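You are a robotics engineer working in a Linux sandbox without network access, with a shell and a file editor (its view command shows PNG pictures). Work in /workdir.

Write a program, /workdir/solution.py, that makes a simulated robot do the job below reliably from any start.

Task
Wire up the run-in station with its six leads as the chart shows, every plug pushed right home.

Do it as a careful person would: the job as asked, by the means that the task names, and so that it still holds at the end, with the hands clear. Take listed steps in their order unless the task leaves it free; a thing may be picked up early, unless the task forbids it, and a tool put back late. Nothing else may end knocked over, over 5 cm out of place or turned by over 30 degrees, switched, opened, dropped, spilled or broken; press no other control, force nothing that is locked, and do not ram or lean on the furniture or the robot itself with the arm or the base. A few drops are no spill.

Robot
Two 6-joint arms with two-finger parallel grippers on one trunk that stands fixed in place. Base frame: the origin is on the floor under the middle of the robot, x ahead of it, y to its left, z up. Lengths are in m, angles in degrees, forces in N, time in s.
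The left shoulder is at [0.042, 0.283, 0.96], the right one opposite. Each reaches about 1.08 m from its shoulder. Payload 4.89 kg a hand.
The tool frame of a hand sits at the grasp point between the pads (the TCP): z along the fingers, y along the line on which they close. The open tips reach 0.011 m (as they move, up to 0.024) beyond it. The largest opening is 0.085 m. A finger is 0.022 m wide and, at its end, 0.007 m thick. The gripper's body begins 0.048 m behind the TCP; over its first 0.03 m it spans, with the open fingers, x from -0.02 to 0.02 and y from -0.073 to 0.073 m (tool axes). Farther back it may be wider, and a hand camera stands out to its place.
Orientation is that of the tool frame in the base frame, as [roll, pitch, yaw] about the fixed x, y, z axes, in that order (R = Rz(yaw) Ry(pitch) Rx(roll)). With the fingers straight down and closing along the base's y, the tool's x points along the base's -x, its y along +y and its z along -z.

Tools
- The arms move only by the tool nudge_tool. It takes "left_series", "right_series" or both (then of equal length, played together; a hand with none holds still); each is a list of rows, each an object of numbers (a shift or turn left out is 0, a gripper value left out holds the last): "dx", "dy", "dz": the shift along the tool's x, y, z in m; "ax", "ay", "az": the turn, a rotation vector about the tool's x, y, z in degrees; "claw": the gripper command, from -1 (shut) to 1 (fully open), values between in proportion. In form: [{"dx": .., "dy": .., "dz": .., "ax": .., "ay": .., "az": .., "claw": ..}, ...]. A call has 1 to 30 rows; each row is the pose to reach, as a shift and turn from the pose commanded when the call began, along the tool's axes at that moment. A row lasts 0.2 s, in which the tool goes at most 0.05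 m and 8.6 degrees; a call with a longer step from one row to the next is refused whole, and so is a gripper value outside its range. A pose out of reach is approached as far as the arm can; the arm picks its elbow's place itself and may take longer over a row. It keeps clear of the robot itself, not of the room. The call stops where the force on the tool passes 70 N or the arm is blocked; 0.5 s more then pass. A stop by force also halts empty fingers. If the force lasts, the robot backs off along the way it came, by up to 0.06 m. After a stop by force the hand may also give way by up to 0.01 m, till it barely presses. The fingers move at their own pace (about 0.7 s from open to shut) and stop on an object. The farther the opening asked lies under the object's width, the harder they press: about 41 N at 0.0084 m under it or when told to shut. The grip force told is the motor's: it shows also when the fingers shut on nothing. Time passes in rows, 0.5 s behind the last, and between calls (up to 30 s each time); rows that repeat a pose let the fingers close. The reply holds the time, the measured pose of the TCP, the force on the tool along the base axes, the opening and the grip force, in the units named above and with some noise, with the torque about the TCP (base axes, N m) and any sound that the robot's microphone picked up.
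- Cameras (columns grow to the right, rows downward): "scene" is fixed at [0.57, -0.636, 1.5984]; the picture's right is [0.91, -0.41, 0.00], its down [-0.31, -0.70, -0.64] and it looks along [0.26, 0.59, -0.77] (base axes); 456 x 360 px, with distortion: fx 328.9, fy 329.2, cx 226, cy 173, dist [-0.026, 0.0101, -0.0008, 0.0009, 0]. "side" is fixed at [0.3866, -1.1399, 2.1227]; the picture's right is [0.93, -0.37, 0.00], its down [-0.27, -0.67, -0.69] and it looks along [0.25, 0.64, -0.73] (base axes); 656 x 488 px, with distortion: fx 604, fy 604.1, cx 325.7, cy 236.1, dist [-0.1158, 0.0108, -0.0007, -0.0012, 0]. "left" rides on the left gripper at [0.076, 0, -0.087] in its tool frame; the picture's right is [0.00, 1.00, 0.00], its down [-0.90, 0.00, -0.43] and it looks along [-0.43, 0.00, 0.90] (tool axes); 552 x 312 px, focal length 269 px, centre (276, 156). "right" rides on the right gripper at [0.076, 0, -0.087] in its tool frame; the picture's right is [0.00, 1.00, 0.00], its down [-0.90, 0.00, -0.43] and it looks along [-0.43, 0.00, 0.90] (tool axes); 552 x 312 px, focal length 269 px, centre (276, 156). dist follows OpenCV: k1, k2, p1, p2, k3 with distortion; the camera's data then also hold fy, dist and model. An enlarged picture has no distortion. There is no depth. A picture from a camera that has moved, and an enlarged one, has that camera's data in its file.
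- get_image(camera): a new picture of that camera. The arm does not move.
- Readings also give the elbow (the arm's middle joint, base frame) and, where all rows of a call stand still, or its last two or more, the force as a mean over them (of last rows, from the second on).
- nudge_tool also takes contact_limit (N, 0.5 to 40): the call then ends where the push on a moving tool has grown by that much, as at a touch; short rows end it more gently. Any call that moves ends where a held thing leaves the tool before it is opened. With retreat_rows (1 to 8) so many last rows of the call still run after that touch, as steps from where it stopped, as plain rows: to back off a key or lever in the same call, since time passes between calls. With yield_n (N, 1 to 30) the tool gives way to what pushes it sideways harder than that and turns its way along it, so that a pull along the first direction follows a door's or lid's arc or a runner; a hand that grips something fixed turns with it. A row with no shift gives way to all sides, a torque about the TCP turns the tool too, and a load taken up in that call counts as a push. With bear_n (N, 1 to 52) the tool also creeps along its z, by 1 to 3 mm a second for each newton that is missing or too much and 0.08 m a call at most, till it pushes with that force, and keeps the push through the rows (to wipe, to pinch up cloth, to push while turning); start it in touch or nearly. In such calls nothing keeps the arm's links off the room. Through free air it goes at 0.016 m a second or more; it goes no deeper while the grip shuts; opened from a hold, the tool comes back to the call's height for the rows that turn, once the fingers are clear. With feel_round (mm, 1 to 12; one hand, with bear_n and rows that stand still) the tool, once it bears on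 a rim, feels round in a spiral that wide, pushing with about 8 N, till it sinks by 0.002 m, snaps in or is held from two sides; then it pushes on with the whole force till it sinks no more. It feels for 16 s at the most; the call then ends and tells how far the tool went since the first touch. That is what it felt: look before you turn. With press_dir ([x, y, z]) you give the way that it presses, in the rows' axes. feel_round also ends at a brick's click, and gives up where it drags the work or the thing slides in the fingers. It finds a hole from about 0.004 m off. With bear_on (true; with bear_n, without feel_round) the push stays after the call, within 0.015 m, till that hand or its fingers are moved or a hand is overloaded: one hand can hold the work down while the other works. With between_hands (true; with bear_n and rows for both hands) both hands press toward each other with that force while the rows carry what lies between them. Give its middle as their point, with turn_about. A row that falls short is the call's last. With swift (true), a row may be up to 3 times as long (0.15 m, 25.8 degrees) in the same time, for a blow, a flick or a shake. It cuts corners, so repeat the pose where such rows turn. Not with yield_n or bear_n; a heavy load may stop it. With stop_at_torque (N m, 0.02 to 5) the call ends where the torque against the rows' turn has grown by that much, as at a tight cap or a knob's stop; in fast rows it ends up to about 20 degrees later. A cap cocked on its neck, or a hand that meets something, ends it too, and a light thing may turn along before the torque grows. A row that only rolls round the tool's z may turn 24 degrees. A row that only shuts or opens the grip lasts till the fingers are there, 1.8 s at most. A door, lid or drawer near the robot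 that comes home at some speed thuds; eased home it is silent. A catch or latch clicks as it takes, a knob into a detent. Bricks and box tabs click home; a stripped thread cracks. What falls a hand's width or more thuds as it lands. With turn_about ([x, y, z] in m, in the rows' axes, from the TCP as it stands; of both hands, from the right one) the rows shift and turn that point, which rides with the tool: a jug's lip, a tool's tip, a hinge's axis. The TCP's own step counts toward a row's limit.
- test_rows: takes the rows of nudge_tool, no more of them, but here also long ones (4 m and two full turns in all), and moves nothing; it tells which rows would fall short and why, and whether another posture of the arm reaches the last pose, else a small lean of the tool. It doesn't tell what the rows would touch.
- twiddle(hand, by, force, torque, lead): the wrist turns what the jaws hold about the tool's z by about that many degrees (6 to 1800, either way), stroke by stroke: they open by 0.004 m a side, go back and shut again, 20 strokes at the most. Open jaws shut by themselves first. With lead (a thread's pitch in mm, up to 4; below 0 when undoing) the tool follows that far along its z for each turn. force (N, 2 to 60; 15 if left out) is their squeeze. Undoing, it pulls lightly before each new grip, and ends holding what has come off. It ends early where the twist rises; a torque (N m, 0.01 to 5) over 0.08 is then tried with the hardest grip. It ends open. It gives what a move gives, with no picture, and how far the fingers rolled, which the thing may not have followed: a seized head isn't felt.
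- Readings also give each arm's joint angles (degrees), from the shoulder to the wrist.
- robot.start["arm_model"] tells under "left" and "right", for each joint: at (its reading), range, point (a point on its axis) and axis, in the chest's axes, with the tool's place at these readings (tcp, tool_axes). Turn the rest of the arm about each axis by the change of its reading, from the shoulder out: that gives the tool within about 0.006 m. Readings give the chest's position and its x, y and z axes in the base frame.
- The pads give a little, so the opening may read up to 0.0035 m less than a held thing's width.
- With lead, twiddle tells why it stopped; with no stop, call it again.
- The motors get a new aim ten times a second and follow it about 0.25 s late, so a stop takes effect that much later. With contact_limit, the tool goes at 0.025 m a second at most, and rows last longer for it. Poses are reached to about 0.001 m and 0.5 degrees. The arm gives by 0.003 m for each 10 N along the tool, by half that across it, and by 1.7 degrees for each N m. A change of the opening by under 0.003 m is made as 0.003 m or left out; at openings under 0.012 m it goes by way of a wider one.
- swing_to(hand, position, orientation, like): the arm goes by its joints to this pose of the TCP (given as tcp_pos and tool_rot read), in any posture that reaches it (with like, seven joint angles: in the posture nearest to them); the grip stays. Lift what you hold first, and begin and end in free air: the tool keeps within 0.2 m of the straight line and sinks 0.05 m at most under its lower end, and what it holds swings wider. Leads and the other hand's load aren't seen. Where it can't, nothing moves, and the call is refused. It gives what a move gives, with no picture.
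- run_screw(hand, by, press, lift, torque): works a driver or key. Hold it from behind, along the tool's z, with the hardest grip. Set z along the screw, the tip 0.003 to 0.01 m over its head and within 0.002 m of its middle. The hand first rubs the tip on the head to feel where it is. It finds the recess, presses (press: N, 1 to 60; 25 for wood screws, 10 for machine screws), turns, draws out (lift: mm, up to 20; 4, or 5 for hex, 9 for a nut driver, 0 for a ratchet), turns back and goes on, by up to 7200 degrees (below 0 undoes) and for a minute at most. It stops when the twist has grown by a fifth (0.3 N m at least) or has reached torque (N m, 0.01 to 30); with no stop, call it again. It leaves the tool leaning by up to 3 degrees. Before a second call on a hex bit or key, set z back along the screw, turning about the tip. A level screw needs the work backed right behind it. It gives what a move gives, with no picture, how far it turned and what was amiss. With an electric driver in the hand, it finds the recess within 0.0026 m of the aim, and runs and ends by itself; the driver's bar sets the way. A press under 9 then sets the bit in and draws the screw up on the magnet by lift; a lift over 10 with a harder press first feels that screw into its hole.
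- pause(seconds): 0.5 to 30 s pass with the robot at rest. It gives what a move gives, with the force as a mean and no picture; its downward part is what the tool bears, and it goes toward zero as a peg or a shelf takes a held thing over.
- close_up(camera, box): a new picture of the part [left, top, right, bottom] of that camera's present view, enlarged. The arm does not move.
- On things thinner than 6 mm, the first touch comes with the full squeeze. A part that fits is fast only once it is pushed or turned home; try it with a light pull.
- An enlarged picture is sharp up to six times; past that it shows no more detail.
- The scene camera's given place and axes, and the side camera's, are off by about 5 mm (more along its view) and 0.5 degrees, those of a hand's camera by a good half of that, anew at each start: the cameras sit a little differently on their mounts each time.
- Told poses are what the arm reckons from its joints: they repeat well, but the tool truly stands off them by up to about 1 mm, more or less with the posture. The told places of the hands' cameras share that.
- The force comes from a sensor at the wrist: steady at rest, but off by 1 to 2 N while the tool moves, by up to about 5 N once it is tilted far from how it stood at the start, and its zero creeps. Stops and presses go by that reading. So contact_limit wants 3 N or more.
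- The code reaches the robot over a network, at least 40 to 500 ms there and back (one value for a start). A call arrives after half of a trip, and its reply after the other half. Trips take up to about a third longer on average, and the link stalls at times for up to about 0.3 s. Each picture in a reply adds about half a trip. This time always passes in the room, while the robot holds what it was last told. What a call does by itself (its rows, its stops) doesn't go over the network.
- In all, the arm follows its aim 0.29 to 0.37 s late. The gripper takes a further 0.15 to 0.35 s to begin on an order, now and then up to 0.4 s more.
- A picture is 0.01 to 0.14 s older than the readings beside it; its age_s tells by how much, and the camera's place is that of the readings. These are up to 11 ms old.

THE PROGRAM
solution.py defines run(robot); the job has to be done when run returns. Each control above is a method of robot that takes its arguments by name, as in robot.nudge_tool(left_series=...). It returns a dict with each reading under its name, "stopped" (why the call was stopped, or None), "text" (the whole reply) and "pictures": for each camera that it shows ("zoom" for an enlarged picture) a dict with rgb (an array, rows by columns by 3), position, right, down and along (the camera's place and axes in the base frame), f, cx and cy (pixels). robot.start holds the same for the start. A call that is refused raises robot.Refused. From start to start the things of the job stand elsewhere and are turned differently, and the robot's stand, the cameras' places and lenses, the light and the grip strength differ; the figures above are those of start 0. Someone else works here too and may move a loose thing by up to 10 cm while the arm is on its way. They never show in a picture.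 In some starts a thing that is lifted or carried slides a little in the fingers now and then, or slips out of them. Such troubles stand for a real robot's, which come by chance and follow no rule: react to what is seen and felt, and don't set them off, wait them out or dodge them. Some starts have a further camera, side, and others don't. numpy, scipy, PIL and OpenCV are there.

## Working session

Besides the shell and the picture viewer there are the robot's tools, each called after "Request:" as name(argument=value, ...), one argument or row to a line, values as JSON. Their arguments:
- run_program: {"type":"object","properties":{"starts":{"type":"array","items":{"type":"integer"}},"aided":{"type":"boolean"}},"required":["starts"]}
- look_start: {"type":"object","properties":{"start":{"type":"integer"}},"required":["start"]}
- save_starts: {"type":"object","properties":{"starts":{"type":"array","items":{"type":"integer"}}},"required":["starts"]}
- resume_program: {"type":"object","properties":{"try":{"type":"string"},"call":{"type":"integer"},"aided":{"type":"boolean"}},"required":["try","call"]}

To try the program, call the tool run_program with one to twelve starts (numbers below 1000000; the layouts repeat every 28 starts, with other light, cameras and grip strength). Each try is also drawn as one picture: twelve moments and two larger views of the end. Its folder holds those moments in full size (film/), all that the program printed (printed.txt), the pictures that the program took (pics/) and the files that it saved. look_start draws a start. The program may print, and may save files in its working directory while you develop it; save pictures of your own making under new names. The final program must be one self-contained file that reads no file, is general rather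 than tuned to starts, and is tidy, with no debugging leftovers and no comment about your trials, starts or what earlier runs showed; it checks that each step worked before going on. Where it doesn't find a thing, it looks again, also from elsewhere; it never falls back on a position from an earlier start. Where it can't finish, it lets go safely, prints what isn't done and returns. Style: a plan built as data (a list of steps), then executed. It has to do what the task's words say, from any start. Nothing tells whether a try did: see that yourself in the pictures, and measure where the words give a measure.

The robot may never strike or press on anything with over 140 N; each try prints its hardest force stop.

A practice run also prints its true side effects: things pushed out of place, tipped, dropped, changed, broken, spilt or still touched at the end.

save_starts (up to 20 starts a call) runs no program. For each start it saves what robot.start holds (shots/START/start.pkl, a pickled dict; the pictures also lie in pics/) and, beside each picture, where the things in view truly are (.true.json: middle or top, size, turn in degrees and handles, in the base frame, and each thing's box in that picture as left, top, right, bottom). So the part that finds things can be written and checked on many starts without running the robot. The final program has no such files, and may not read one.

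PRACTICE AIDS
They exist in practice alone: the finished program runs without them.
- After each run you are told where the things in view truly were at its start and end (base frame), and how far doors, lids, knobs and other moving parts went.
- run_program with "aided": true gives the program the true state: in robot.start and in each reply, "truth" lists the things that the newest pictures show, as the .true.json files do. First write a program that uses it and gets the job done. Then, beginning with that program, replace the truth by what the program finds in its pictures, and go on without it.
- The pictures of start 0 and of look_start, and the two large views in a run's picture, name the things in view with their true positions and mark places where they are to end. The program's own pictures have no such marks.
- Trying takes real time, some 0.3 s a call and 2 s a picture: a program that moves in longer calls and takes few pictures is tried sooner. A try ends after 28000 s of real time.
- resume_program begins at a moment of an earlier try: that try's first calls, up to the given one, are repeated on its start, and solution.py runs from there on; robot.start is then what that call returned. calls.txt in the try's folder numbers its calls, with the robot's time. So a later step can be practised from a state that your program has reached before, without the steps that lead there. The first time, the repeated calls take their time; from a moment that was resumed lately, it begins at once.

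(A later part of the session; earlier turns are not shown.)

View /workdir/view/m.png

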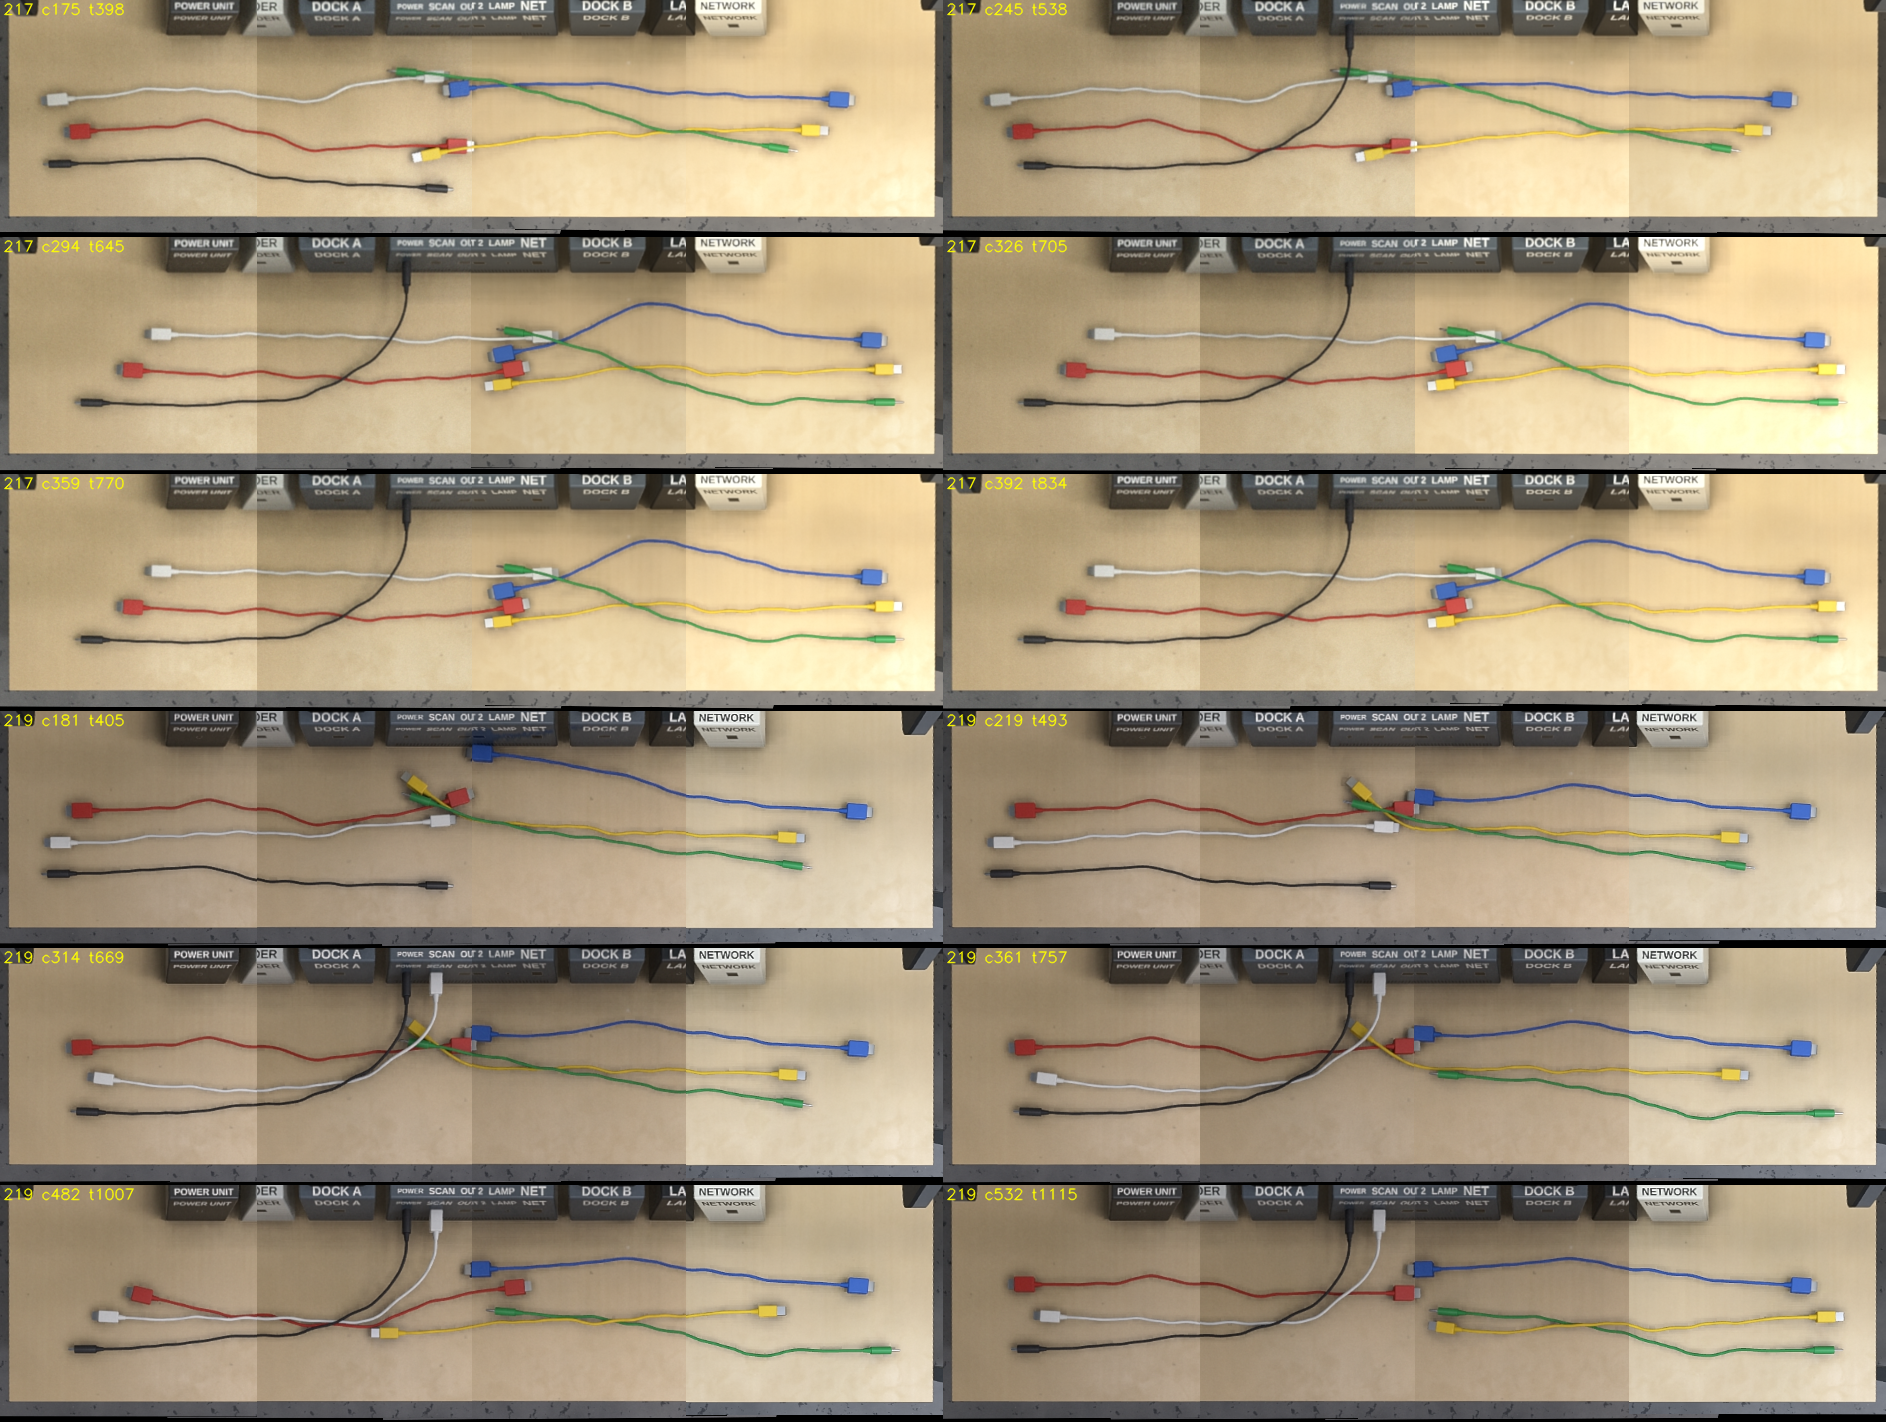

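```bash
cd /workdir && ls src dev && wc -l src/*.py && cat build.sh && cat dev/hook.py
```

```text
dev:
ba.pkl
ba.py
ba2.py
base.py
cal.pkl
coarse.pkl
collect.py
e1.py
e2.py
e3.py
e4.py
e5.py
e6.py
e7.py
e8.py
ed.py
flip.py
geo.py
hd.py
held.py
hook.py
ins.py
keys.pkl
lay.py
lay2.py
lay3.py
lib.py
obs.pkl
ortho.py
ov.py
ov2.py
prof.py
rakes.py
reach.py
sheet.py
src_015
src_planF
src_planG
src_planH
src_planI
state.py
steps.py
t.py
t10.py
t11.py
t12.py
t13.py
t14.py
t15.py
t16.py
t17.py
t18.py
t19.py
t2.py
t20.py
t21.py
t22.py
t23.py
t24.py
t3.py
t4.py
t5.py
t6.py
t7.py
t8.py
t9.py

src:
1_model.py
2_station.py
3_plugs.py
4_hands.py
5_setup.py
6_leads.py
7_moves.py
8_plan.py
  275 src/1_model.py
  189 src/2_station.py
  251 src/3_plugs.py
  194 src/4_hands.py
   59 src/5_setup.py
  232 src/6_leads.py
  542 src/7_moves.py
  229 src/8_plan.py
 1971 total
#!/bin/sh
cd /workdir && cat src/*.py dev/hook.py "$@" > solution.py && python -m py_compile solution.py && rm -rf __pycache__


# ---- development logging (not part of the final program)
import pickle as _pickle, sys as _sys, time as _time
_LOG = open('views.pkl', 'wb')
_picture = Hand.picture
def _logged(self, point=None, zoom=1.0):
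    view = _picture(self, point, zoom)
    f = _sys._getframe(1); names = []
    while f is not None and len(names) < 3: names.append(f.f_code.co_name); f = f.f_back
    truth = [dict(t, pose=inverse(self.station) @ frame(t['centre'], turn(t['yaw'] + 90))) for t in self.cell.reply.get('truth') or [] if 'plug' in t['name']]
    d = dict(view.__dict__, rgb=cv2.imencode('.png', view.rgb)[1], tag='<'.join(names), side=self.side, truth=truth, point=point,
             station=self.station, mount=self.mount, clock=self.cell.reply['clock'], plugged=[s.name for s in self.cell.plugged], call=_N[0])
    _pickle.dump(d, _LOG); _LOG.flush(); view.index = _N[1]; _N[1] += 1
    return view
Hand.picture = _logged
_N = [0, 0]
_call = Cell.call
_CALLS = open('moves.txt', 'w')
def _counted(self, tool, **a):
    r = _call(self, tool, **a); _N[0] += 1
    if tool not in ('close_up', 'get_image'):
        h = self.both[int('right_series' in a)]; p = h.pose
        f = _sys._getframe(1); names = []
        while f is not None and len(names) < 2:
            if f.f_code.co_name not in ('nudge', 'move', 'shift'): names.append(f.f_code.co_name)
            f = f.f_back
        extra = [l[:90] for l in r['text'].split('\n') if not l.startswith(('left', 'right', 'chest', 'clock'))]
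        print(_N[0], r['clock'], h.side[0], '<'.join(names), np.round(p[:3, 3] * 1e3, 1), np.round(angles(p @ inverse(frame(rotation=fingers_down()))), 1), 'F', np.round(h.force, 1), 'g', round(h.gap * 1e3, 1), h.reading('gripper_force'), *extra, file=_CALLS, flush=True)
    return r
Cell.call = _counted
np.set_printoptions(precision=1, suppress=True, linewidth=200)
_NOTES = open('notes.txt', 'w')
def note(*a): print(_N[0], f'v{_N[1]}', *a, file=_NOTES, flush=True)
_STAT = Counter()
_note = note
def note(*a):
    _note(*a); _STAT[a[0]] += 1
    if a[0] == 'SETBACK': _STAT['why'] = (_STAT['why'] or []) + [str(a[1])[:34]]
_make_plan = make_plan
_CELL = []
def make_plan(cell):
    _CELL[:] = [cell]; _STAT['rounds'] += 1
    if _STAT['SETBACK'] >= 11 or cell.reply['clock'] > 4000 or _STAT['rounds'] > 24: return []
    return _make_plan(cell)
_run = run
def run(robot):
    _run(robot)
    cell = _CELL[0]
    print('t', round(cell.reply['clock']), 'snaps', cell.snaps, {k: _STAT[k] for k in ('rake', 'move aside', 'felt', 'brushed', 'from behind', 'deferred', 'SETBACK') if _STAT[k]})
```

```bash
cd /workdir && cat src/7_moves.py
```

```text
# ------------------------------------------------------ taking hold of a lead

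# A way to take a lead: the hand, the tool's pose with the fingertips down on the support,
# the opening to come down with, and the roll to give the plug before it is laid down.
Grip = namedtuple("Grip", "hand pose gap roll", defaults=[0.0])

NOSE = 0.007            # from a plug's front to the pads, when it is held for plugging in
PLAY = 0.0025           # between a plug and each pad, as the fingers come and go
CARRY_HEIGHT = 0.075
TUG = 9                 # the pull at which a lead counts as caught
GIVE = 0.00027          # how far the arm gives, for each newton against the plug
FOLDED = 0.58           # the spare reach from which a leaning hand's wrist comes too near the trunk
ASKEW = 32              # the roll from which a plug has to be laid flat


def reaching(point, rotation, gap, support):
    """The tool pose whose axis runs through a point and whose fingertips are just down on a support."""
    pose = frame(point, rotation)
    return pose @ frame([0, 0, (support - lowest(pose, gap)) / rotation[2, 2]])


def raised(pose, height):
    return shifted(pose, [0, 0, height])


def roll_of(plug):
    return (angles(plug.pose)[2] + 90) % 180 - 90


def way_down_is_free(cell, pose, gap):
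    boxes = obstacles(cell.plugged)
    return all(clearance(raised(pose, height), gap, boxes, 0.005) > 0.003 for height in (0.004, 0.025, 0.05, 0.08))


def pad_place(plug):
    """The place on a plug's axis, levelled, at which the pads take it for plugging in."""
    return levelled(plug.pose) @ frame([SHAPES[plug.lead].length / 2 - NOSE - PAD_WIDTH / 2, 0, 0])


def plugging_pose(plug, tilt):
    gap = SHAPES[plug.lead].width + 2 * PLAY
    return reaching(pad_place(plug)[:3, 3], fingers_down(angles(plug.pose)[0], tilt), gap, support_of(plug))


def plugging_grip(cell, plug, socket):
    """A grip with which a plug can be taken where it lies and pushed into a socket; else None."""
    gap = max(SHAPES[plug.lead].width, girth(plug)[0]) + 2 * PLAY
    for tilt in (10, 5, 15, 20, 25, 30):
        pose = plugging_pose(plug, tilt)
        home = seated(socket) @ inverse(levelled(plug.pose)) @ pose
        hands = cell.able([pose, raised(pose, 0.08), home, raised(home, 0.05), shifted(home, [-0.08, 0, 0.06])])
        if hands and way_down_is_free(cell, pose, gap) and clearance(home, gap, obstacles(cell.plugged), 0.005) > MM:
            return Grip(hands[0], pose, gap)
    return None


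def lifting_grip(cell, pose, width, support, roll=0.0):
    """A grip, as upright as may be, about a place on a lead that runs along the pose's x; else None.

    To roll the lead, the hand starts leaning the other way by a third of the roll.
    """
    gap = max(width + 2 * PLAY, 0.015)
    yaw = (angles(pose)[0] + 90) % 180 - 90
    lean = pose[:3, :3] @ turn(roll=-roll / 3) @ pose[:3, :3].T
    for tilt, about in product((0,) if roll else (0, 10, 20), (0, 180)):
        tool = reaching(pose[:3, 3], lean @ fingers_down(yaw + about, tilt), gap, support)
        hands = cell.able([tool, raised(tool, 0.08)])
        if hands and way_down_is_free(cell, tool, gap):
            return Grip(hands[0], tool, gap, roll)
    return None


def hover(grip, plug):
    """Bring the fingers over a plug and check on it once more. Returns the grip and the plug, corrected."""
    hand = grip.hand
    hand.travel(raised(grip.pose, 0.08), gap=grip.gap, settle=0)
    hand.move(raised(grip.pose, 0.03), stride=0.02, settle=2)
    seen, misfit = fit_plug([hand.picture(plug.pose[:3, 3], 2)], plug, (0.002, 0.003, 0.0003, 0.3, 0.3, 4))
    note('hover', plug.lead, between(plug.pose, seen.pose) * [1e3, 1e3, 1e3, 1, 1, 1], round(misfit, 2))
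    if misfit > 0.42 or apart(seen.pose, plug.pose) > 0.006:
        raise Setback(f"the {plug.lead} plug has moved")
    change = levelled(seen.pose) @ inverse(levelled(plug.pose))
    change[2, 3] = 0
    return grip._replace(pose=change @ grip.pose), seen


def touch_down(hand, pose, height):
    """Lower the hand by way of a height above a pose till it touches. Returns how far above the pose that is."""
    if not hand.move(raised(pose, height), stride=0.005, settle=0, contact_limit=7):
        hand.move(raised(pose, -0.004), stride=0.002, contact_limit=4)
    return hand.pose[2, 3] - pose[2, 3]


def brush_aside(grip):
    """Spread the fingers on the cables they have landed on, to clear the way down."""
    hand, boxes = grip.hand, obstacles(grip.hand.cell.plugged)
    for gap in grip.gap + np.array([0.028, 0.02, 0.012]):
        pose = raised(hand.pose, lowest(hand.pose, grip.gap) - lowest(hand.pose, gap) - MM)
        if clearance(pose, gap, boxes, 0.005) > MM:
            hand.nudge([pose] * 5, gap=gap)
            break
    hand.shift([0, 0, 0.014], stride=0.007, settle=0)
    hand.set_gap(grip.gap)


def come_down(grip, top, highest):
    """Lower the fingers about a lead, from its top. Returns whether they got down to the highest touch that will do."""
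    touch, before = touch_down(grip.hand, grip.pose, top), 0.02
    while highest < touch < before - 2 * MM:
        brush_aside(grip)
        note('brushed', round(touch * 1e3, 1))
        touch, before = touch_down(grip.hand, grip.pose, top), touch
    note('touch', round(touch * 1e3, 1), round(highest * 1e3, 1))
    if touch > highest:
        grip.hand.move(raised(grip.pose, 0.08), stride=0.02, settle=0)
    return touch <= highest


def shut(hand, lead, least, most):
    """Shut the fingers on a lead, just above where they touched; a leaning hand follows its lower finger down.

    Returns whether the opening ends within limits; if not, the hand lets go again.
    """
    gap = hand.gap
    hand.nudge([raised(hand.pose, 0.7 * MM - (gap - least) / 2 * abs(hand.pose[2, 1]))] * 2)
    hand.set_gap(0)
    note('closed', round(hand.gap * 1e3, 1), hand.reading('gripper_force'))
    if least < hand.gap < most:
        hand.holding = lead
        return True
    let_go(hand, (gap - hand.gap) / 2)
    return False


def carry(hand, *goals):
    """Move a held lead through some poses, gently enough to notice if it catches or slips out.

    A lead that has caught is slackened, and is pulled a little harder the next time.
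    """
    start, gap, tries = hand.pose, hand.gap, hand.cell.tries
    stopped = hand.move(*goals, stride=0.03, contact_limit=min(TUG + 4 * tries[hand.holding, "tug"], 2 * TUG))
    if hand.gap < 0.6 * gap:
        raise Setback(f"the {hand.holding} lead slipped out of the fingers")
    if stopped or not hand.is_at(goals[-1]):
        tries[hand.holding, "tug"] += 1
        back = start[:3, 3] - hand.pose[:3, 3]
        hand.shift(back * [1, 1, 0] * 0.04 / max(np.linalg.norm(back), 0.04), stride=0.015, contact_limit=TUG)
        raise Setback(f"the {hand.holding} lead could not be carried all the way")


def carry_to(hand, goal, *onward):
    """Lift a held lead over the others, carry it to above a pose and on through further poses."""
    height = max(CARRY_HEIGHT, lowest(hand.pose, hand.gap) + 0.02)
    carry(hand, raised(hand.pose, height - lowest(hand.pose, hand.gap)))
    carry(hand, *hand.way_to(raised(goal, height - lowest(goal, hand.gap)), 0.03), *onward)


def hoist_to(hand, goal):
    """Lift a held lead till it hangs free, bring it in over the table and pay it out down to above a pose."""
    start, back = hand.pose, np.sign(hand.pose[1, 3] - goal[1, 3])
    for way, tilt in product((0.45, 0.35, 0.25, 0.15), (45, 75)):
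        top = frame(goal[:3, 3] + [0, back * way, LEAD_LENGTH + 0.03], turn(pitch=-tilt) @ start[:3, :3])
        brink = shifted(top, [TABLE_EDGE - top[0, 3], 0, 0])
        poses = course(start, brink, 0.05, 8) + course(top, goal, 0.05, 8) + [top]
        if all(hand.spare(pose) > 0.005 for pose in poses):
            carry(hand, raised(start, 0.08), brink, top)
            hand.cell.call("pause", seconds=3)
            carry(hand, raised(goal, 0.1))
            return
    raise Setback(f"the {hand.holding} lead cannot be lifted far enough")


def let_go(hand, play=PLAY):
    """Open the fingers a little, a leaning hand rising as its lower finger sinks, and draw them clear."""
    gap = max(hand.gap + 2 * play, 0.013)
    hand.nudge([raised(hand.pose, (gap - hand.gap) / 2 * abs(hand.pose[2, 1]))] * 4, gap=gap)
    hand.holding = None
    hand.move(hand.pose @ frame([0, 0, -0.02]), raised(hand.pose @ frame([0, 0, -0.03]), 0.05), stride=0.015, settle=0)


def lay_down(hand, play=PLAY):
    """Lower a held lead on to what lies below it and let go."""
    height = lowest(hand.pose, hand.gap)
    touch_down(hand, raised(hand.pose, -height), min(0.014, height))
    hand.nudge([raised(hand.pose, 0.7 * MM)] * 2)
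    let_go(hand, play)


def recover(hand):
    """After a setback: lay down what the hand holds, clear of the units, and lift the hand."""
    if hand.holding:
        height = lowest(hand.pose, hand.gap)
        if hand.gap > CABLE / 2 and height > 0.016 and not UNIT_HEIGHT - 2 * MM < height < UNIT_HEIGHT + 0.006:
            hand.shift([min(0, -0.09 - hand.pose[0, 3]), 0, 0], stride=0.01, contact_limit=2 * TUG)
            lay_down(hand, 4 * PLAY)
        else:
            let_go(hand)
    if not hand.parked:
        hand.shift([0, 0, max(0, 0.25 - hand.pose[2, 3])], stride=0.02)


# ------------------------------------------------------------ setting plugs free

REPEAT = {"body": 15, "relief": 8, "cable": 15, "rake": 6}       # how much less a way promises each time it has been tried


def raking_pose(cell, place, half_width):
    """Where shut fingers can come down behind a part of a lead near the units, or else on it: (hand, pose)."""
    boxes = obstacles(cell.plugged)
    for tilt, lean, back in product((8, 20, 35, 50), (0, -15, 15, -30, 30), (0, 3 * MM, 6 * MM)):
        pose = reaching([0, place[1], 0], fingers_down(0, tilt, lean), 0, 0)
        x, _, z = transform(pose, hand_surface(0.0)).T
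        heel, front = x[z < MM].min(), x[z < UNIT_HEIGHT + 0.004].max()
        pose = shifted(pose, [min(place[0] + half_width + 0.003 - heel, -0.002 - front) - back, 0, 0])
        way = [pose, raised(pose, 0.012), shifted(pose, [-0.03, 0, 0]), shifted(pose, [-0.06, 0, 0])]
        hands = cell.able(way + [shifted(pose, [-0.04, 0, 0.09])])
        if hands and all(clearance(p, 0, boxes, 0.005) > 0.0015 for p in way):
            return hands[0], pose
    return None


def rake(plug, hand, pose):
    """Draw a plug away from the units with the shut fingers. Returns where it should lie then."""
    top = plug.pose[2, 3] + girth(plug)[1] / 2
    above = raised(pose, top + 0.010)
    hand.travel(shifted(above, [-0.04, 0, 0.06]), gap=0, settle=0)
    blocked = hand.move(shifted(above, [-0.02, 0, 0]), above, stride=0.015, contact_limit=8)
    touch = top + 0.010 if blocked else touch_down(hand, pose, top + 0.006)
    note('rake', plug.lead, round(touch * 1e3, 1), pose[:3, 3] * 1e3)
    if touch > top + 0.006:
        hand.move(shifted(above, [-0.04, 0, 0.01]), stride=0.015)
        raise Setback("something is in the fingers' way")
    stroke = max(0.075 + plug.pose[0, 3], 0.02)
    start = raised(hand.pose, -1.5 * MM if touch > 1.5 * MM else MM)
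    hand.move(start, shifted(start, [-stroke - 0.005, 0, 0]), stride=0.003, contact_limit=20)
    hand.move(raised(hand.pose, 0.02), shifted(hand.pose, [-0.02, 0, 0.08]), stride=0.02, settle=0)
    return plug._replace(pose=shifted(plug.pose, [-stroke, 0, 0]))


def destination(cell, socket, grip, places):
    """The first of some places at which a plug can be laid down with a grip, and the tool's pose there; else None."""
    plug, hand = cell.loose[socket], grip.hand
    held = frame(rotation=turn(roll=grip.roll)) @ inverse(levelled(plug.pose)) @ grip.pose

    def goals():
        for place in places:
            goal = raised(place @ held, -lowest(place @ held, grip.gap))
            cramped = grip.roll and hand.spare(goal) > FOLDED
            if (goal[0, 3] > -0.23 and hand in cell.able([goal, raised(goal, 0.08)]) and not cramped
                    and way_down_is_free(cell, goal, grip.gap)):
                yield place, goal

    choices = list(islice(goals(), 150))
    handy = (choice for choice in choices if plugging_grip(cell, plug._replace(pose=choice[0]), socket))
    return next(handy, None) or min(choices, key=lambda choice: abs(choice[0][1, 3] - socket.y), default=None)


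def ways_to_free(cell, plug, views, cable):
    """The ways in which a plug could be moved: (cost, kind, place, grip or stroke)."""
    (width, height), support = girth(plug), support_of(plug)
    ways = []
    for along in (-0.003, 0.003, -0.010, 0.010, -0.017, 0.017):
        pose = levelled(plug.pose) @ frame([along, 0, 0])
        grip = lifting_grip(cell, pose, width, support)
        if grip:
            top = plug.pose[2, 3] - support + height / 2
            over = crowding(views[:2], plug, pose, 0.013, (0, 0.35 * width), [top + CABLE / 2])
            beside = crowding(views[:2], plug, pose, 0.013, (width / 2, grip.gap / 2 + 0.008), [0.002, 0.01, 0.02])
            ways.append((2 * over + 0.1 * beside + 700 * abs(along), "body", pose, grip))
    for index, pose in list(enumerate(cable))[2::3]:
        grip = lifting_grip(cell, pose, CABLE, 0)
        if grip:
            shown = [view for view in views[:2] if view.shows(pose[:3, 3], 40)] or views[2:]
            beside = crowding(shown, plug, pose, 0.014, (0, grip.gap / 2 + 0.008), [0.002, 0.01, 0.02])
            ways.append((25 + 1.2 * index + beside + abs(roll_of(plug)) / 2, "cable", pose, grip))
    if support == 0 and plug.pose[0, 3] > -0.075:
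        shape = SHAPES[plug.lead]
        neck = levelled(plug.pose) @ frame([-shape.length / 2 - 2 * RELIEF, 0, 0])
        far = transform(plug.pose, np.vstack(plug_parts(plug.lead)))[:, 0].max()
        would_roll = shape.round and far > -0.027
        for cost, pose, half_width in ((100 if would_roll else 45, plug.pose, far - plug.pose[0, 3]), (50, neck, CABLE)):
            stroke = raking_pose(cell, pose[:3, 3], half_width)
            ways += [(cost, "rake", pose, stroke)] if stroke else []
    return ways


def ways_to_flatten(cell, plug, views, tries):
    """The ways in which a plug that lies askew could be rolled flat by its round relief, as for ways_to_free.

    The shorter way round comes first, and if the cable turns the plug back, the other one.
    """
    askew, ways = roll_of(plug), []
    pose = levelled(plug.pose) @ frame([-(SHAPES[plug.lead].length + PAD_WIDTH) / 2 - 1.5 * MM, 0, 0])
    for index, roll in enumerate((-askew, np.sign(askew) * 180 - askew)):
        grip = lifting_grip(cell, pose, 0.008, support_of(plug), np.clip(roll, -84, 84))
        if grip:
            beside = crowding(views[:2], plug, pose, 0.013, (0, grip.gap / 2 + 0.010), [0.002, 0.01, 0.02])
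            ways.append((-45 + beside + covering(views[:2], plug) + 10 * ((index + tries) % 2), "relief", pose, grip))
    return ways


def take_hold(plug, kind, grip):
    """Shut the fingers on a plug's body, relief or cable. Returns whether they hold just that."""
    shape = SHAPES[plug.lead]
    if kind != "body":
        grip.hand.travel(raised(grip.pose, 0.08), gap=grip.gap, settle=0)
        grip.hand.move(raised(grip.pose, 0.03), stride=0.02, settle=0)
        limits = (0.0005, CABLE + 0.002) if kind == "cable" else (0.005, 0.009)
        return come_down(grip, 0.011, 0.002) and shut(grip.hand, plug.lead, *limits)
    height = girth(plug)[1] if abs(roll_of(plug)) > 20 else shape.height
    middle = max(plug.pose[2, 3] - support_of(plug) - 1.5 * MM, height / 2)
    sheer = not shape.round and not 20 < abs(roll_of(plug)) < 70
    return (come_down(grip, middle + height / 2 + 0.007, middle + (height / 2 - 0.003) * sheer)
            and shut(grip.hand, plug.lead, shape.height - 0.003, shape.width + 0.0028))


def set_free(cell, socket, views, places=None, bring=carry_to):
    """Bring a socket's plug to a better place, or to one of some given places, in the most promising way.

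    Returns whether it was carried there; if not, it has been raked away from the units, or the fingers got no hold.
    """
    plug = cell.loose[socket]
    overhead = look_over(cell, plug)
    cable = trace_cable(overhead, plug, cell.plugged) if support_of(plug) == 0 else []
    ways = ways_to_free(cell, plug, views + [overhead], cable)
    if not places and abs(roll_of(plug)) > ASKEW:
        ways += ways_to_flatten(cell, plug, views, cell.tries[socket, "relief"])
    ways = [(cost + REPEAT[kind] * cell.tries[socket, kind] + 25 * cell.tried(plug.lead, kind, place, 0.008),
             kind, place, way) for cost, kind, place, way in ways]
    if not ways:
        cell.failures.append((plug.lead, "look", plug.pose))
        raise Setback(f"the {plug.lead} plug cannot be got at")
    note('ways', [(round(w[0]), w[1].replace('relief', 'neck')) for w in sorted(ways, key=lambda w: w[0])[:5]])
    _, kind, place, way = min(ways, key=lambda way: way[0])
    cell.tries[socket, kind] += kind == "rake" or not places
    cell.failures.append((plug.lead, kind, place))
    if kind == "rake":
        cell.loose[socket] = rake(plug, *way)
        return False
    if kind == "body":
        way, cell.loose[socket] = hover(way, plug)
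    choice = destination(cell, socket, way, places or free_places(cell, socket, overhead))
    if choice is None or not take_hold(cell.loose[socket], kind, way):
        note('nohold', choice is None)
        return False
    place, goal = choice
    note('move aside', plug.lead, plug.pose[:3, 3] * 1e3, place[:3, 3] * 1e3, angles(place)[0].round(), 'roll', round(way.roll))
    cell.failures.append((plug.lead, "lay", place))
    bring(way.hand, goal)
    lay_down(way.hand)
    cell.loose[socket] = plug._replace(pose=place)
    return True


# ------------------------------------------------------------------ plugging in

FLUSH = 0.002           # how far a plug that is home may seem to stand out


def pick_up(grip, plug):
    """Take a plug deep between the pads. Returns its pose in the tool frame, or None if something is in their way."""
    hand, shape = grip.hand, SHAPES[plug.lead]
    grip, plug = hover(grip, plug)
    touch = touch_down(hand, grip.pose, girth(plug)[1] + 0.004)
    note('touch', round(touch * 1e3, 1))
    if touch > 0.002:
        hand.move(raised(grip.pose, 0.08), stride=0.02, settle=0)
        return None
    if not shut(hand, plug.lead, shape.width - MM, shape.width + 0.002):
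        return None
    lying = levelled(plug.pose)
    lying[2, 3] = max(support_of(plug) + shape.height / 2, lying[2, 3] - 2 * MM) + np.clip(touch, -MM, MM)
    held = inverse(hand.pose) @ lying
    return frame(held[:3, 3] * [1, 0, 1], turn(pitch=np.degrees(np.arcsin(held[2, 0])) - 180))


def waiting_pose(held, socket):
    """The tool's pose before a socket at which its camera sees the held plug against the table."""
    height = 0.05
    eye = transform(inverse(held), CAMERA[:3, 3]) - [SHAPES[socket.lead].length / 2 + SHAPES[socket.lead].tip, 0, 0]
    back = SHAPES[socket.lead].tip + 0.012 - height * eye[0] / eye[2]
    return shifted(seated(socket), [-back, 0, height - SOCKET_HEIGHT]) @ inverse(held)


def check_hold(hand, held, socket, poorest):
    """See how a plug lies in the fingers by now, unless the fit is too poor. Returns its pose in the tool frame."""
    shape = SHAPES[socket.lead]
    plug = Plug(socket.lead, hand.pose @ held)
    doubt = (0.002, 0.0005, 0.0008, 0.1 if shape.round else 5, 8, 0.7)
    seen, misfit = fit_plug([hand.picture(plug.pose[:3, 3], 3)], plug, doubt, "held")
    *shift, roll, pitch, _ = between(plug.pose, seen.pose)
    note('in hand', plug.lead, between(plug.pose, seen.pose) * [1e3, 1e3, 1e3, 1, 1, 1], round(misfit, 2), held[:3, 3] * 1e3, round(angles(held)[1], 1))
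    if misfit > 0.5:
        raise Setback(f"the {plug.lead} plug lies badly in the fingers")
    if misfit > poorest:
        return held
    # One view tells shift and pitch only roughly, and the outline leans the pitch one way: small ones are ignored.
    pitch += -2.5 if plug.lead in PLAIN else 2.5
    slid, tipped = np.linalg.norm(shift) > 0.004, not -8 < pitch < 3.5
    return held @ twist(np.r_[np.multiply(shift, slid), roll, pitch * tipped, 0])


def aim(hand, held, socket):
    """Bring a held plug in front of its socket by the hand's camera. Returns the tool's pose for it to be home."""
    tip = SHAPES[socket.lead].tip
    home = seated(socket) @ inverse(held)
    if clearance(home, hand.gap, obstacles(hand.cell.plugged), 0.005) < -MM:
        raise Setback(f"the {socket.lead} plug lies badly in the fingers")
    carry(hand, shifted(home, [-tip - 0.03, 0, 0.012]), shifted(home, [-tip - 0.02, 0, 0]))
    seen = find_socket(hand.picture(mouth(socket), 3), socket, 0.004)
    note('socket', socket.name, None if seen is None else (seen - mouth(socket)) * 1e3)
    return home if seen is None else shifted(home, seen - mouth(socket))


def steady_force(hand):
    hand.nudge([hand.pose] * 2)
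    return hand.force


def relax(hand, zero):
    """Give way till the held plug bears no load."""
    for _ in range(2):
        load = steady_force(hand) - zero
        if np.linalg.norm(load) < 3:
            break
        hand.nudge([shifted(hand.pose, GIVE * load * [1, 0.6, 0.6])] * 2)


def is_held_by_socket(hand):
    """Whether the plug resists a small step to the side."""
    start = hand.pose
    stopped = hand.shift([0, 0.004, 0], stride=0.001, contact_limit=4)
    hand.move(start)
    note('captive', bool(stopped))
    return bool(stopped)


def enter(hand, home, socket, zero):
    """Lead the tip into the socket, feeling for it if it meets the rim. Returns whether it went in."""
    def is_in():
        depth, *across = hand.pose[:3, 3] - home[:3, 3] + [SHAPES[socket.lead].tip, 0, 0]
        if depth > 0.003 and np.linalg.norm(across) < 0.003:
            return True
        relax(hand, zero)
        return is_held_by_socket(hand)

    hand.move(shifted(home, [0.002, 0, 0]), stride=0.0012, contact_limit=12)
    note('entered', round((hand.pose[0, 3] - home[0, 3] + SHAPES[socket.lead].tip) * 1e3, 1), (hand.pose[:3, 3] - home[:3, 3]) * 1e3, hand.cell.snaps)
    if is_in():
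        return True
    hand.nudge([hand.pose] * 2, bear_n=12, feel_round=4, press_dir=hand.pose[0, :3].tolist())
    note('felt', round((hand.pose[0, 3] - home[0, 3] + SHAPES[socket.lead].tip) * 1e3, 1), (hand.pose[:3, 3] - home[:3, 3]) * 1e3, hand.force, hand.cell.snaps)
    return is_in()


def press_home(hand, zero, farthest, snaps):
    """Push straight on, harder if no snap is heard, and after a snap lightly once more."""
    def press(force, stride):
        missing = force - (zero[0] - hand.force[0])
        way = farthest - hand.pose[0, 3] + GIVE * missing
        if missing > 3 and way > 0:
            hand.shift([way, 0, 0], stride=stride, contact_limit=float(min(missing, 40)))
        note('pressed', force, round((farthest - hand.pose[0, 3]) * 1e3, 1), hand.force - zero, hand.cell.snaps - snaps)

    for force, stride in ((26, 0.0012), (46, 0.002)):
        if hand.cell.snaps == snaps:
            press(force, stride)
    if hand.cell.snaps > snaps:
        press(18, 0.0012)
    relax(hand, zero)


def insert(cell, hand, held, socket):
    """Carry a held plug to its socket, push it home and let go."""
    carry_to(hand, waiting_pose(held, socket), waiting_pose(held, socket))
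    for poorest in (0.25, 0.4, 0.4):
        held = check_hold(hand, held, socket, poorest)
        home = aim(hand, held, socket)
        carry(hand, shifted(home, [-SHAPES[socket.lead].tip - 0.005, 0, 0]))
        zero, snaps = steady_force(hand), cell.snaps
        if enter(hand, home, socket, zero):
            press_home(hand, zero, home[0, 3] + 0.003, snaps)
            note('seated', (inverse(hand.pose) @ seated(socket))[:3, 3] * 1e3, (hand.pose[:3, 3] - home[:3, 3]) * 1e3)
            if cell.snaps > snaps or is_held_by_socket(hand):
                break
        hand.move(shifted(hand.pose, [-0.025, 0, 0]), waiting_pose(held, socket), stride=0.01)
    else:
        raise Setback(f"the {socket.lead} plug did not find {socket.name}")
    cell.plugged.add(socket)
    (cell.pressed if cell.snaps > snaps else cell.doubtful).add(socket)
    let_go(hand)


def reach_for(cell, socket, back, gap, depth):
    """Bring the open fingers down about a socket's axis, with the pads' front this far back from its mouth.

    The fingertips go by depth below the axis. Returns the grip.
    """
    boxes = obstacles(cell.plugged - {socket})
    for tilt in (0, 5, 10, 15, 20):
        pose = reaching(mouth(socket) - [back + PAD_WIDTH / 2, 0, 0], fingers_down(0, tilt), gap, SOCKET_HEIGHT - depth)
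        hands = cell.able([shifted(pose, [0.005, 0, 0]), raised(pose, 0.06)])
        if hands and clearance(shifted(pose, [0.005, 0, 0]), gap, boxes, 0.005) > MM:
            hands[0].travel(raised(pose, 0.06), gap=gap, settle=0)
            if hands[0].move(pose, stride=0.01, contact_limit=6):
                raise Setback("something lies under the fingers")
            return Grip(hands[0], pose, gap)
    raise Setback(f"the plug in {socket.name} cannot be got at")


def push_from_behind(cell, socket, out):
    """Shut the fingers behind a plug that stands out of its socket, and push it home by its shoulders."""
    way = max(out, 0) + 0.003
    hand, pose, *_ = reach_for(cell, socket, SHAPES[socket.lead].length + way, 0.016, 0.005)
    zero = steady_force(hand)
    hand.set_gap(0)
    note('from behind', socket.name, round(hand.gap * 1e3, 1))
    there = hand.gap > CABLE
    if there:
        press_home(hand, zero, pose[0, 3] + way + 0.002, cell.snaps)
    let_go(hand)
    return there


def pull_out(cell, socket):
    """Pull a plug straight out of its socket and lay it on the table."""
    shape = SHAPES[socket.lead]
    plug = cell.loose[socket] = Plug(socket.lead, seated(socket))
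    places = free_places(cell, socket, look_over(cell, plug))
    grip = reach_for(cell, socket, 2 * NOSE, shape.width + 2 * PLAY, shape.height / 2)
    choice = destination(cell, socket, grip, places)
    if choice is None or not shut(grip.hand, socket.lead, shape.width - MM, shape.width + 0.002):
        raise Setback(f"the plug in {socket.name} cannot be got at")
    cell.doubtful.add(socket)
    if grip.hand.shift([-shape.tip - 0.015, 0, 0], stride=0.002, contact_limit=40):
        let_go(grip.hand)
        raise Setback(f"the plug in {socket.name} does not come out")
    cell.vacate(socket)
    carry_to(grip.hand, choice[1])
    lay_down(grip.hand)
```

```bash
cd /workdir && cat src/8_plan.py
```

```text
# -------------------------------------------------------------------- the plan

Step = namedtuple("Step", "action socket")
ROUNDS = 40
SEARCHES = 3            # rounds that may go by with nothing found to do
LANES = (-0.18, -0.135, -0.09)
CLEAN = 12              # square mm of other leads that may show where the fingers go


def hemmed_in(cell, plug):
    """Whether a plug lies where the fingers cannot come down about it."""
    return support_of(plug) > 0 or not way_down_is_free(cell, plugging_pose(plug, 10), SHAPES[plug.lead].width + 0.007)


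def lies_ready(plug, views, tries):
    """Whether a plug lies flat on its support, with no other lead on it or beside it.

    The more often the robot has tried to set it free, the more it leaves to the fingers' touch.
    """
    side = SHAPES[plug.lead].width / 2
    beside = crowding(views, plug, pad_place(plug), 0.014, (side, side + PLAY + 0.008), [0.002, 0.01, 0.02])
    over = covering(views, plug)
    lifted = plug.pose[2, 3] - support_of(plug) - girth(plug)[1] / 2
    note('crowding', beside, over, round(lifted * 1e3, 1))
    clean = over <= CLEAN * (1 + tries) and beside <= CLEAN * 4 ** tries
    return clean and abs(roll_of(plug)) < ASKEW + 8 * tries and lifted < 0.0025 * (1 + tries)


def lane_places(cell, socket):
    """Places farther out for a lead's outer plug, on a lane of its own; the best first.

    With the plug at the best one, the lead's other end lies on its own side of the driver.
    """
    plug, side = cell.loose[socket], outward(socket)
    taken = [cell.loose[other].pose[0, 3] for other in cell.loose
             if other != socket and outward(other) == side and other in cell.hauled]
    lane = max(LANES, key=lambda x: min([0.03] + [abs(x - other) for other in taken]))
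    if side * plug.pose[1, 0] < -0.3:
        return []
    farthest = min(abs(partner(socket).y) + LEAD_LENGTH - 0.005, TABLE_END - 0.072)
    places = [laid(plug.lead, (lane, side * far), side * 90, 0, 0).pose
              for far in np.arange(farthest, side * plug.pose[1, 3] + 0.04, -0.02)]
    return [place for place in places if cell.able([frame(place[:3, 3] + [0, 0, 0.1], fingers_down(side * 90))])]


def haul(cell, socket):
    """Draw a lead outward by its outer plug, so that it no longer overlaps the leads of the other side."""
    for _ in range(5):
        _, views = examine(cell, socket)
        places = lane_places(cell, socket)
        if not places or set_free(cell, socket, views, places):
            cell.hauled.add(socket)
            return
    raise Setback(f"the {socket.lead} plug stays hemmed in")


def retrieve(cell, socket):
    """Lift a lead that hangs over the table's edge, and lay it out along the table."""
    plug, views = examine(cell, socket)
    cell.wing = -np.sign(plug.pose[1, 3])
    places = [laid(plug.lead, (LANES[-1], cell.wing * far), cell.wing * 90, 0, 0).pose
              for far in np.arange(0.45, 0, -0.02)]
    set_free(cell, socket, views, places, hoist_to)


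def draw_out(cell, socket):
    """Get a socket's plug away from the units."""
    for _ in range(6):
        plug, views = examine(cell, socket)
        if not hemmed_in(cell, plug):
            return
        set_free(cell, socket, views)
    raise Setback(f"the {socket.lead} plug stays hemmed in")


def connect(cell, socket):
    """Take a socket's plug, after setting it free of the other leads if need be, and push it in.

    A plug that lies under a lead whose turn is still to come is left for later, once,
    and that lead is to be drawn outward again.
    """
    row = DRIVER_SOCKETS if socket in DRIVER_SOCKETS else UNIT_SOCKETS
    waiting = [other.lead for other in row if other in cell.loose and not cell.tries[other, connect]]
    for _ in range(5):
        plug, views = examine(cell, socket)
        if cell.tries[socket, connect] == 1 and covering(views, plug, waiting) > 5 * CLEAN:
            note('deferred', socket.name, covering(views, plug, waiting))
            cell.hauled -= {other for other in UNIT_SOCKETS if covering(views, plug, [other.lead]) > 2 * CLEAN}
            return
        grip = plugging_grip(cell, plug, socket)
        if grip and lies_ready(plug, views, sum(cell.tries[socket, kind] for kind in ("body", "relief", "cable"))):
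            held = pick_up(grip, plug)
            if held is not None:
                insert(cell, grip.hand, held, socket)
                if len(cell.plugged) == len(SOCKETS):
                    cell.doubtful |= cell.plugged
                return
        set_free(cell, socket, views)
    raise Setback(f"the {socket.lead} plug stays entangled")


def undo(cell, socket):
    """Unplug a lead whose other plug cannot be set free, so that it can be drawn straight and begun afresh."""
    pull_out(cell, socket)
    for owner, action in list(cell.tries):
        if owner in (socket, partner(socket)) and action is not undo:
            del cell.tries[owner, action]


def check(cell, socket):
    """See that a socket's plug is right home, and push it once more if it may not be."""
    out = standing_out(cell, socket)
    while out is not None and (out > FLUSH or socket not in cell.pressed) and cell.tries[socket, "push"] < 3:
        cell.tries[socket, "push"] += 1
        out = standing_out(cell, socket) if push_from_behind(cell, socket, out) else None
        cell.pressed.add(socket)
    cell.doubtful.discard(socket)
    cell.proud.discard(socket)
    if out is None:
        cell.vacate(socket)
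    elif out > FLUSH or socket not in cell.pressed:
        cell.proud.add(socket)


def would_cover(socket, other):
    """Whether the lead from one of the driver's sockets runs out past another one of its side, or is that one's."""
    return outward(socket) == outward(other) and outward(socket) * (other.y - socket.y) >= 0


def in_order(cell, sockets):
    """Sockets in such an order that a lead is not laid over a plug that is still to be taken."""
    left, order = list(sockets), []

    def cost(socket):
        low, high = sorted((socket.y, partner(socket).y))
        reach = min(cell.loose[socket].pose[0, 3], -0.11) - 0.04
        places = [cell.loose[other].pose[:2, 3] for other in left if other != socket]
        buried = sum(1 if x > reach else 0.6 for x, y in places if low - 0.03 < y < high + 0.03)
        nested = abs(socket.y) * (1 if socket in UNIT_SOCKETS else -1)
        other_hand = bool(order) and outward(order[-1]) != outward(socket)
        return buried + nested + 0.3 * other_hand + 1.5 * cell.tries[socket, connect]

    while left:
        order.append(min(left, key=cost))
        left.remove(order[-1])
    return order


def make_plan(cell):
    """List the steps of the first stage that has any due.

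    The leads are first drawn apart to their sides, then plugged into the driver, then into the units.
    A lead that was dragged back by another is drawn out again once that one is plugged in.
    """
    def due(action, sockets, most=3):
        return [socket for socket in sockets if cell.tries[socket, action] < most]

    if cell.doubtful:
        return [Step(check, socket) for socket in sorted(cell.doubtful, key=lambda socket: (outward(socket), socket.y))]
    survey(cell)
    loose = dict(sorted(cell.loose.items(), key=lambda item: (outward(item[0]), item[1].pose[0, 3])))
    short = due(haul, [socket for socket in loose if socket in UNIT_SOCKETS and partner(socket) not in cell.plugged
                       and lane_places(cell, socket)])
    first_ends = [socket for socket in loose if socket in DRIVER_SOCKETS]
    second_ends = [socket for socket in loose if socket in UNIT_SOCKETS and partner(socket) in cell.plugged]
    next_up = due(connect, first_ends) or due(connect, first_ends + second_ends, 6) or list(loose)
    unhindered = [socket for socket in next_up if not any(would_cover(socket, partner(other)) for other in short)]
    hanging = [socket for socket in loose if partner(socket) not in cell.plugged | set(loose)
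               and points_off_table(loose[socket])]
    hemmed = [socket for socket in (unhindered if cell.plugged else next_up) if hemmed_in(cell, loose[socket])]
    stuck = [partner(socket) for socket in loose if partner(socket) in cell.plugged and not due(connect, [socket])]
    stages = [(retrieve, due(retrieve, hanging)),
              (undo, due(undo, stuck, 2)),
              (draw_out, due(draw_out, [socket for socket in loose if support_of(loose[socket]) > 0])),
              (haul, [socket for socket in short if socket not in cell.hauled]),
              (draw_out, due(draw_out, hemmed)),
              (connect, in_order(cell, unhindered)),
              (haul, short)]
    return next(([Step(action, socket) for socket in sockets] for action, sockets in stages if sockets), [])


def execute(cell, steps):
    """Carry out steps till one of them casts doubt on a plug."""
    for step in steps:
        cell.tries[step.socket, step.action] += 1
        cell.wing = outward(step.socket)
        note('STEP', step.action.__name__, step.socket.name, cell.reply['clock'])
        step.action(cell, step.socket)
        if cell.doubtful and step.action is not check:
            return


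def attempt(action, *arguments):
    """Do something. Returns whether it went through without a setback."""
    try:
        action(*arguments)
    except Setback as setback:
        note('SETBACK', setback)
        return False
    return True


def do_round(cell):
    """Plan and execute one stage. If nothing is found to do, the next search starts with an open mind."""
    steps = make_plan(cell)
    if not steps:
        cell.idle += 1
        cell.failures.clear()
    execute(cell, steps)


def run(robot):
    cell = Cell(robot)
    if attempt(locate_station, cell):
        for _ in range(ROUNDS):
            if (len(cell.plugged) == len(SOCKETS) and not cell.doubtful) or cell.idle == SEARCHES:
                break
            if not attempt(do_round, cell):
                for hand in cell.hands:
                    attempt(recover, hand)
    for hand in cell.both:
        attempt(hand.park)
    undone = [socket for socket in SOCKETS if socket not in cell.plugged - cell.doubtful - cell.proud]
    for socket in undone:
        print(f"Not done: the {socket.lead} lead is not home in {socket.name}.")
    if not undone:
        print("All twelve plugs are home.")
```

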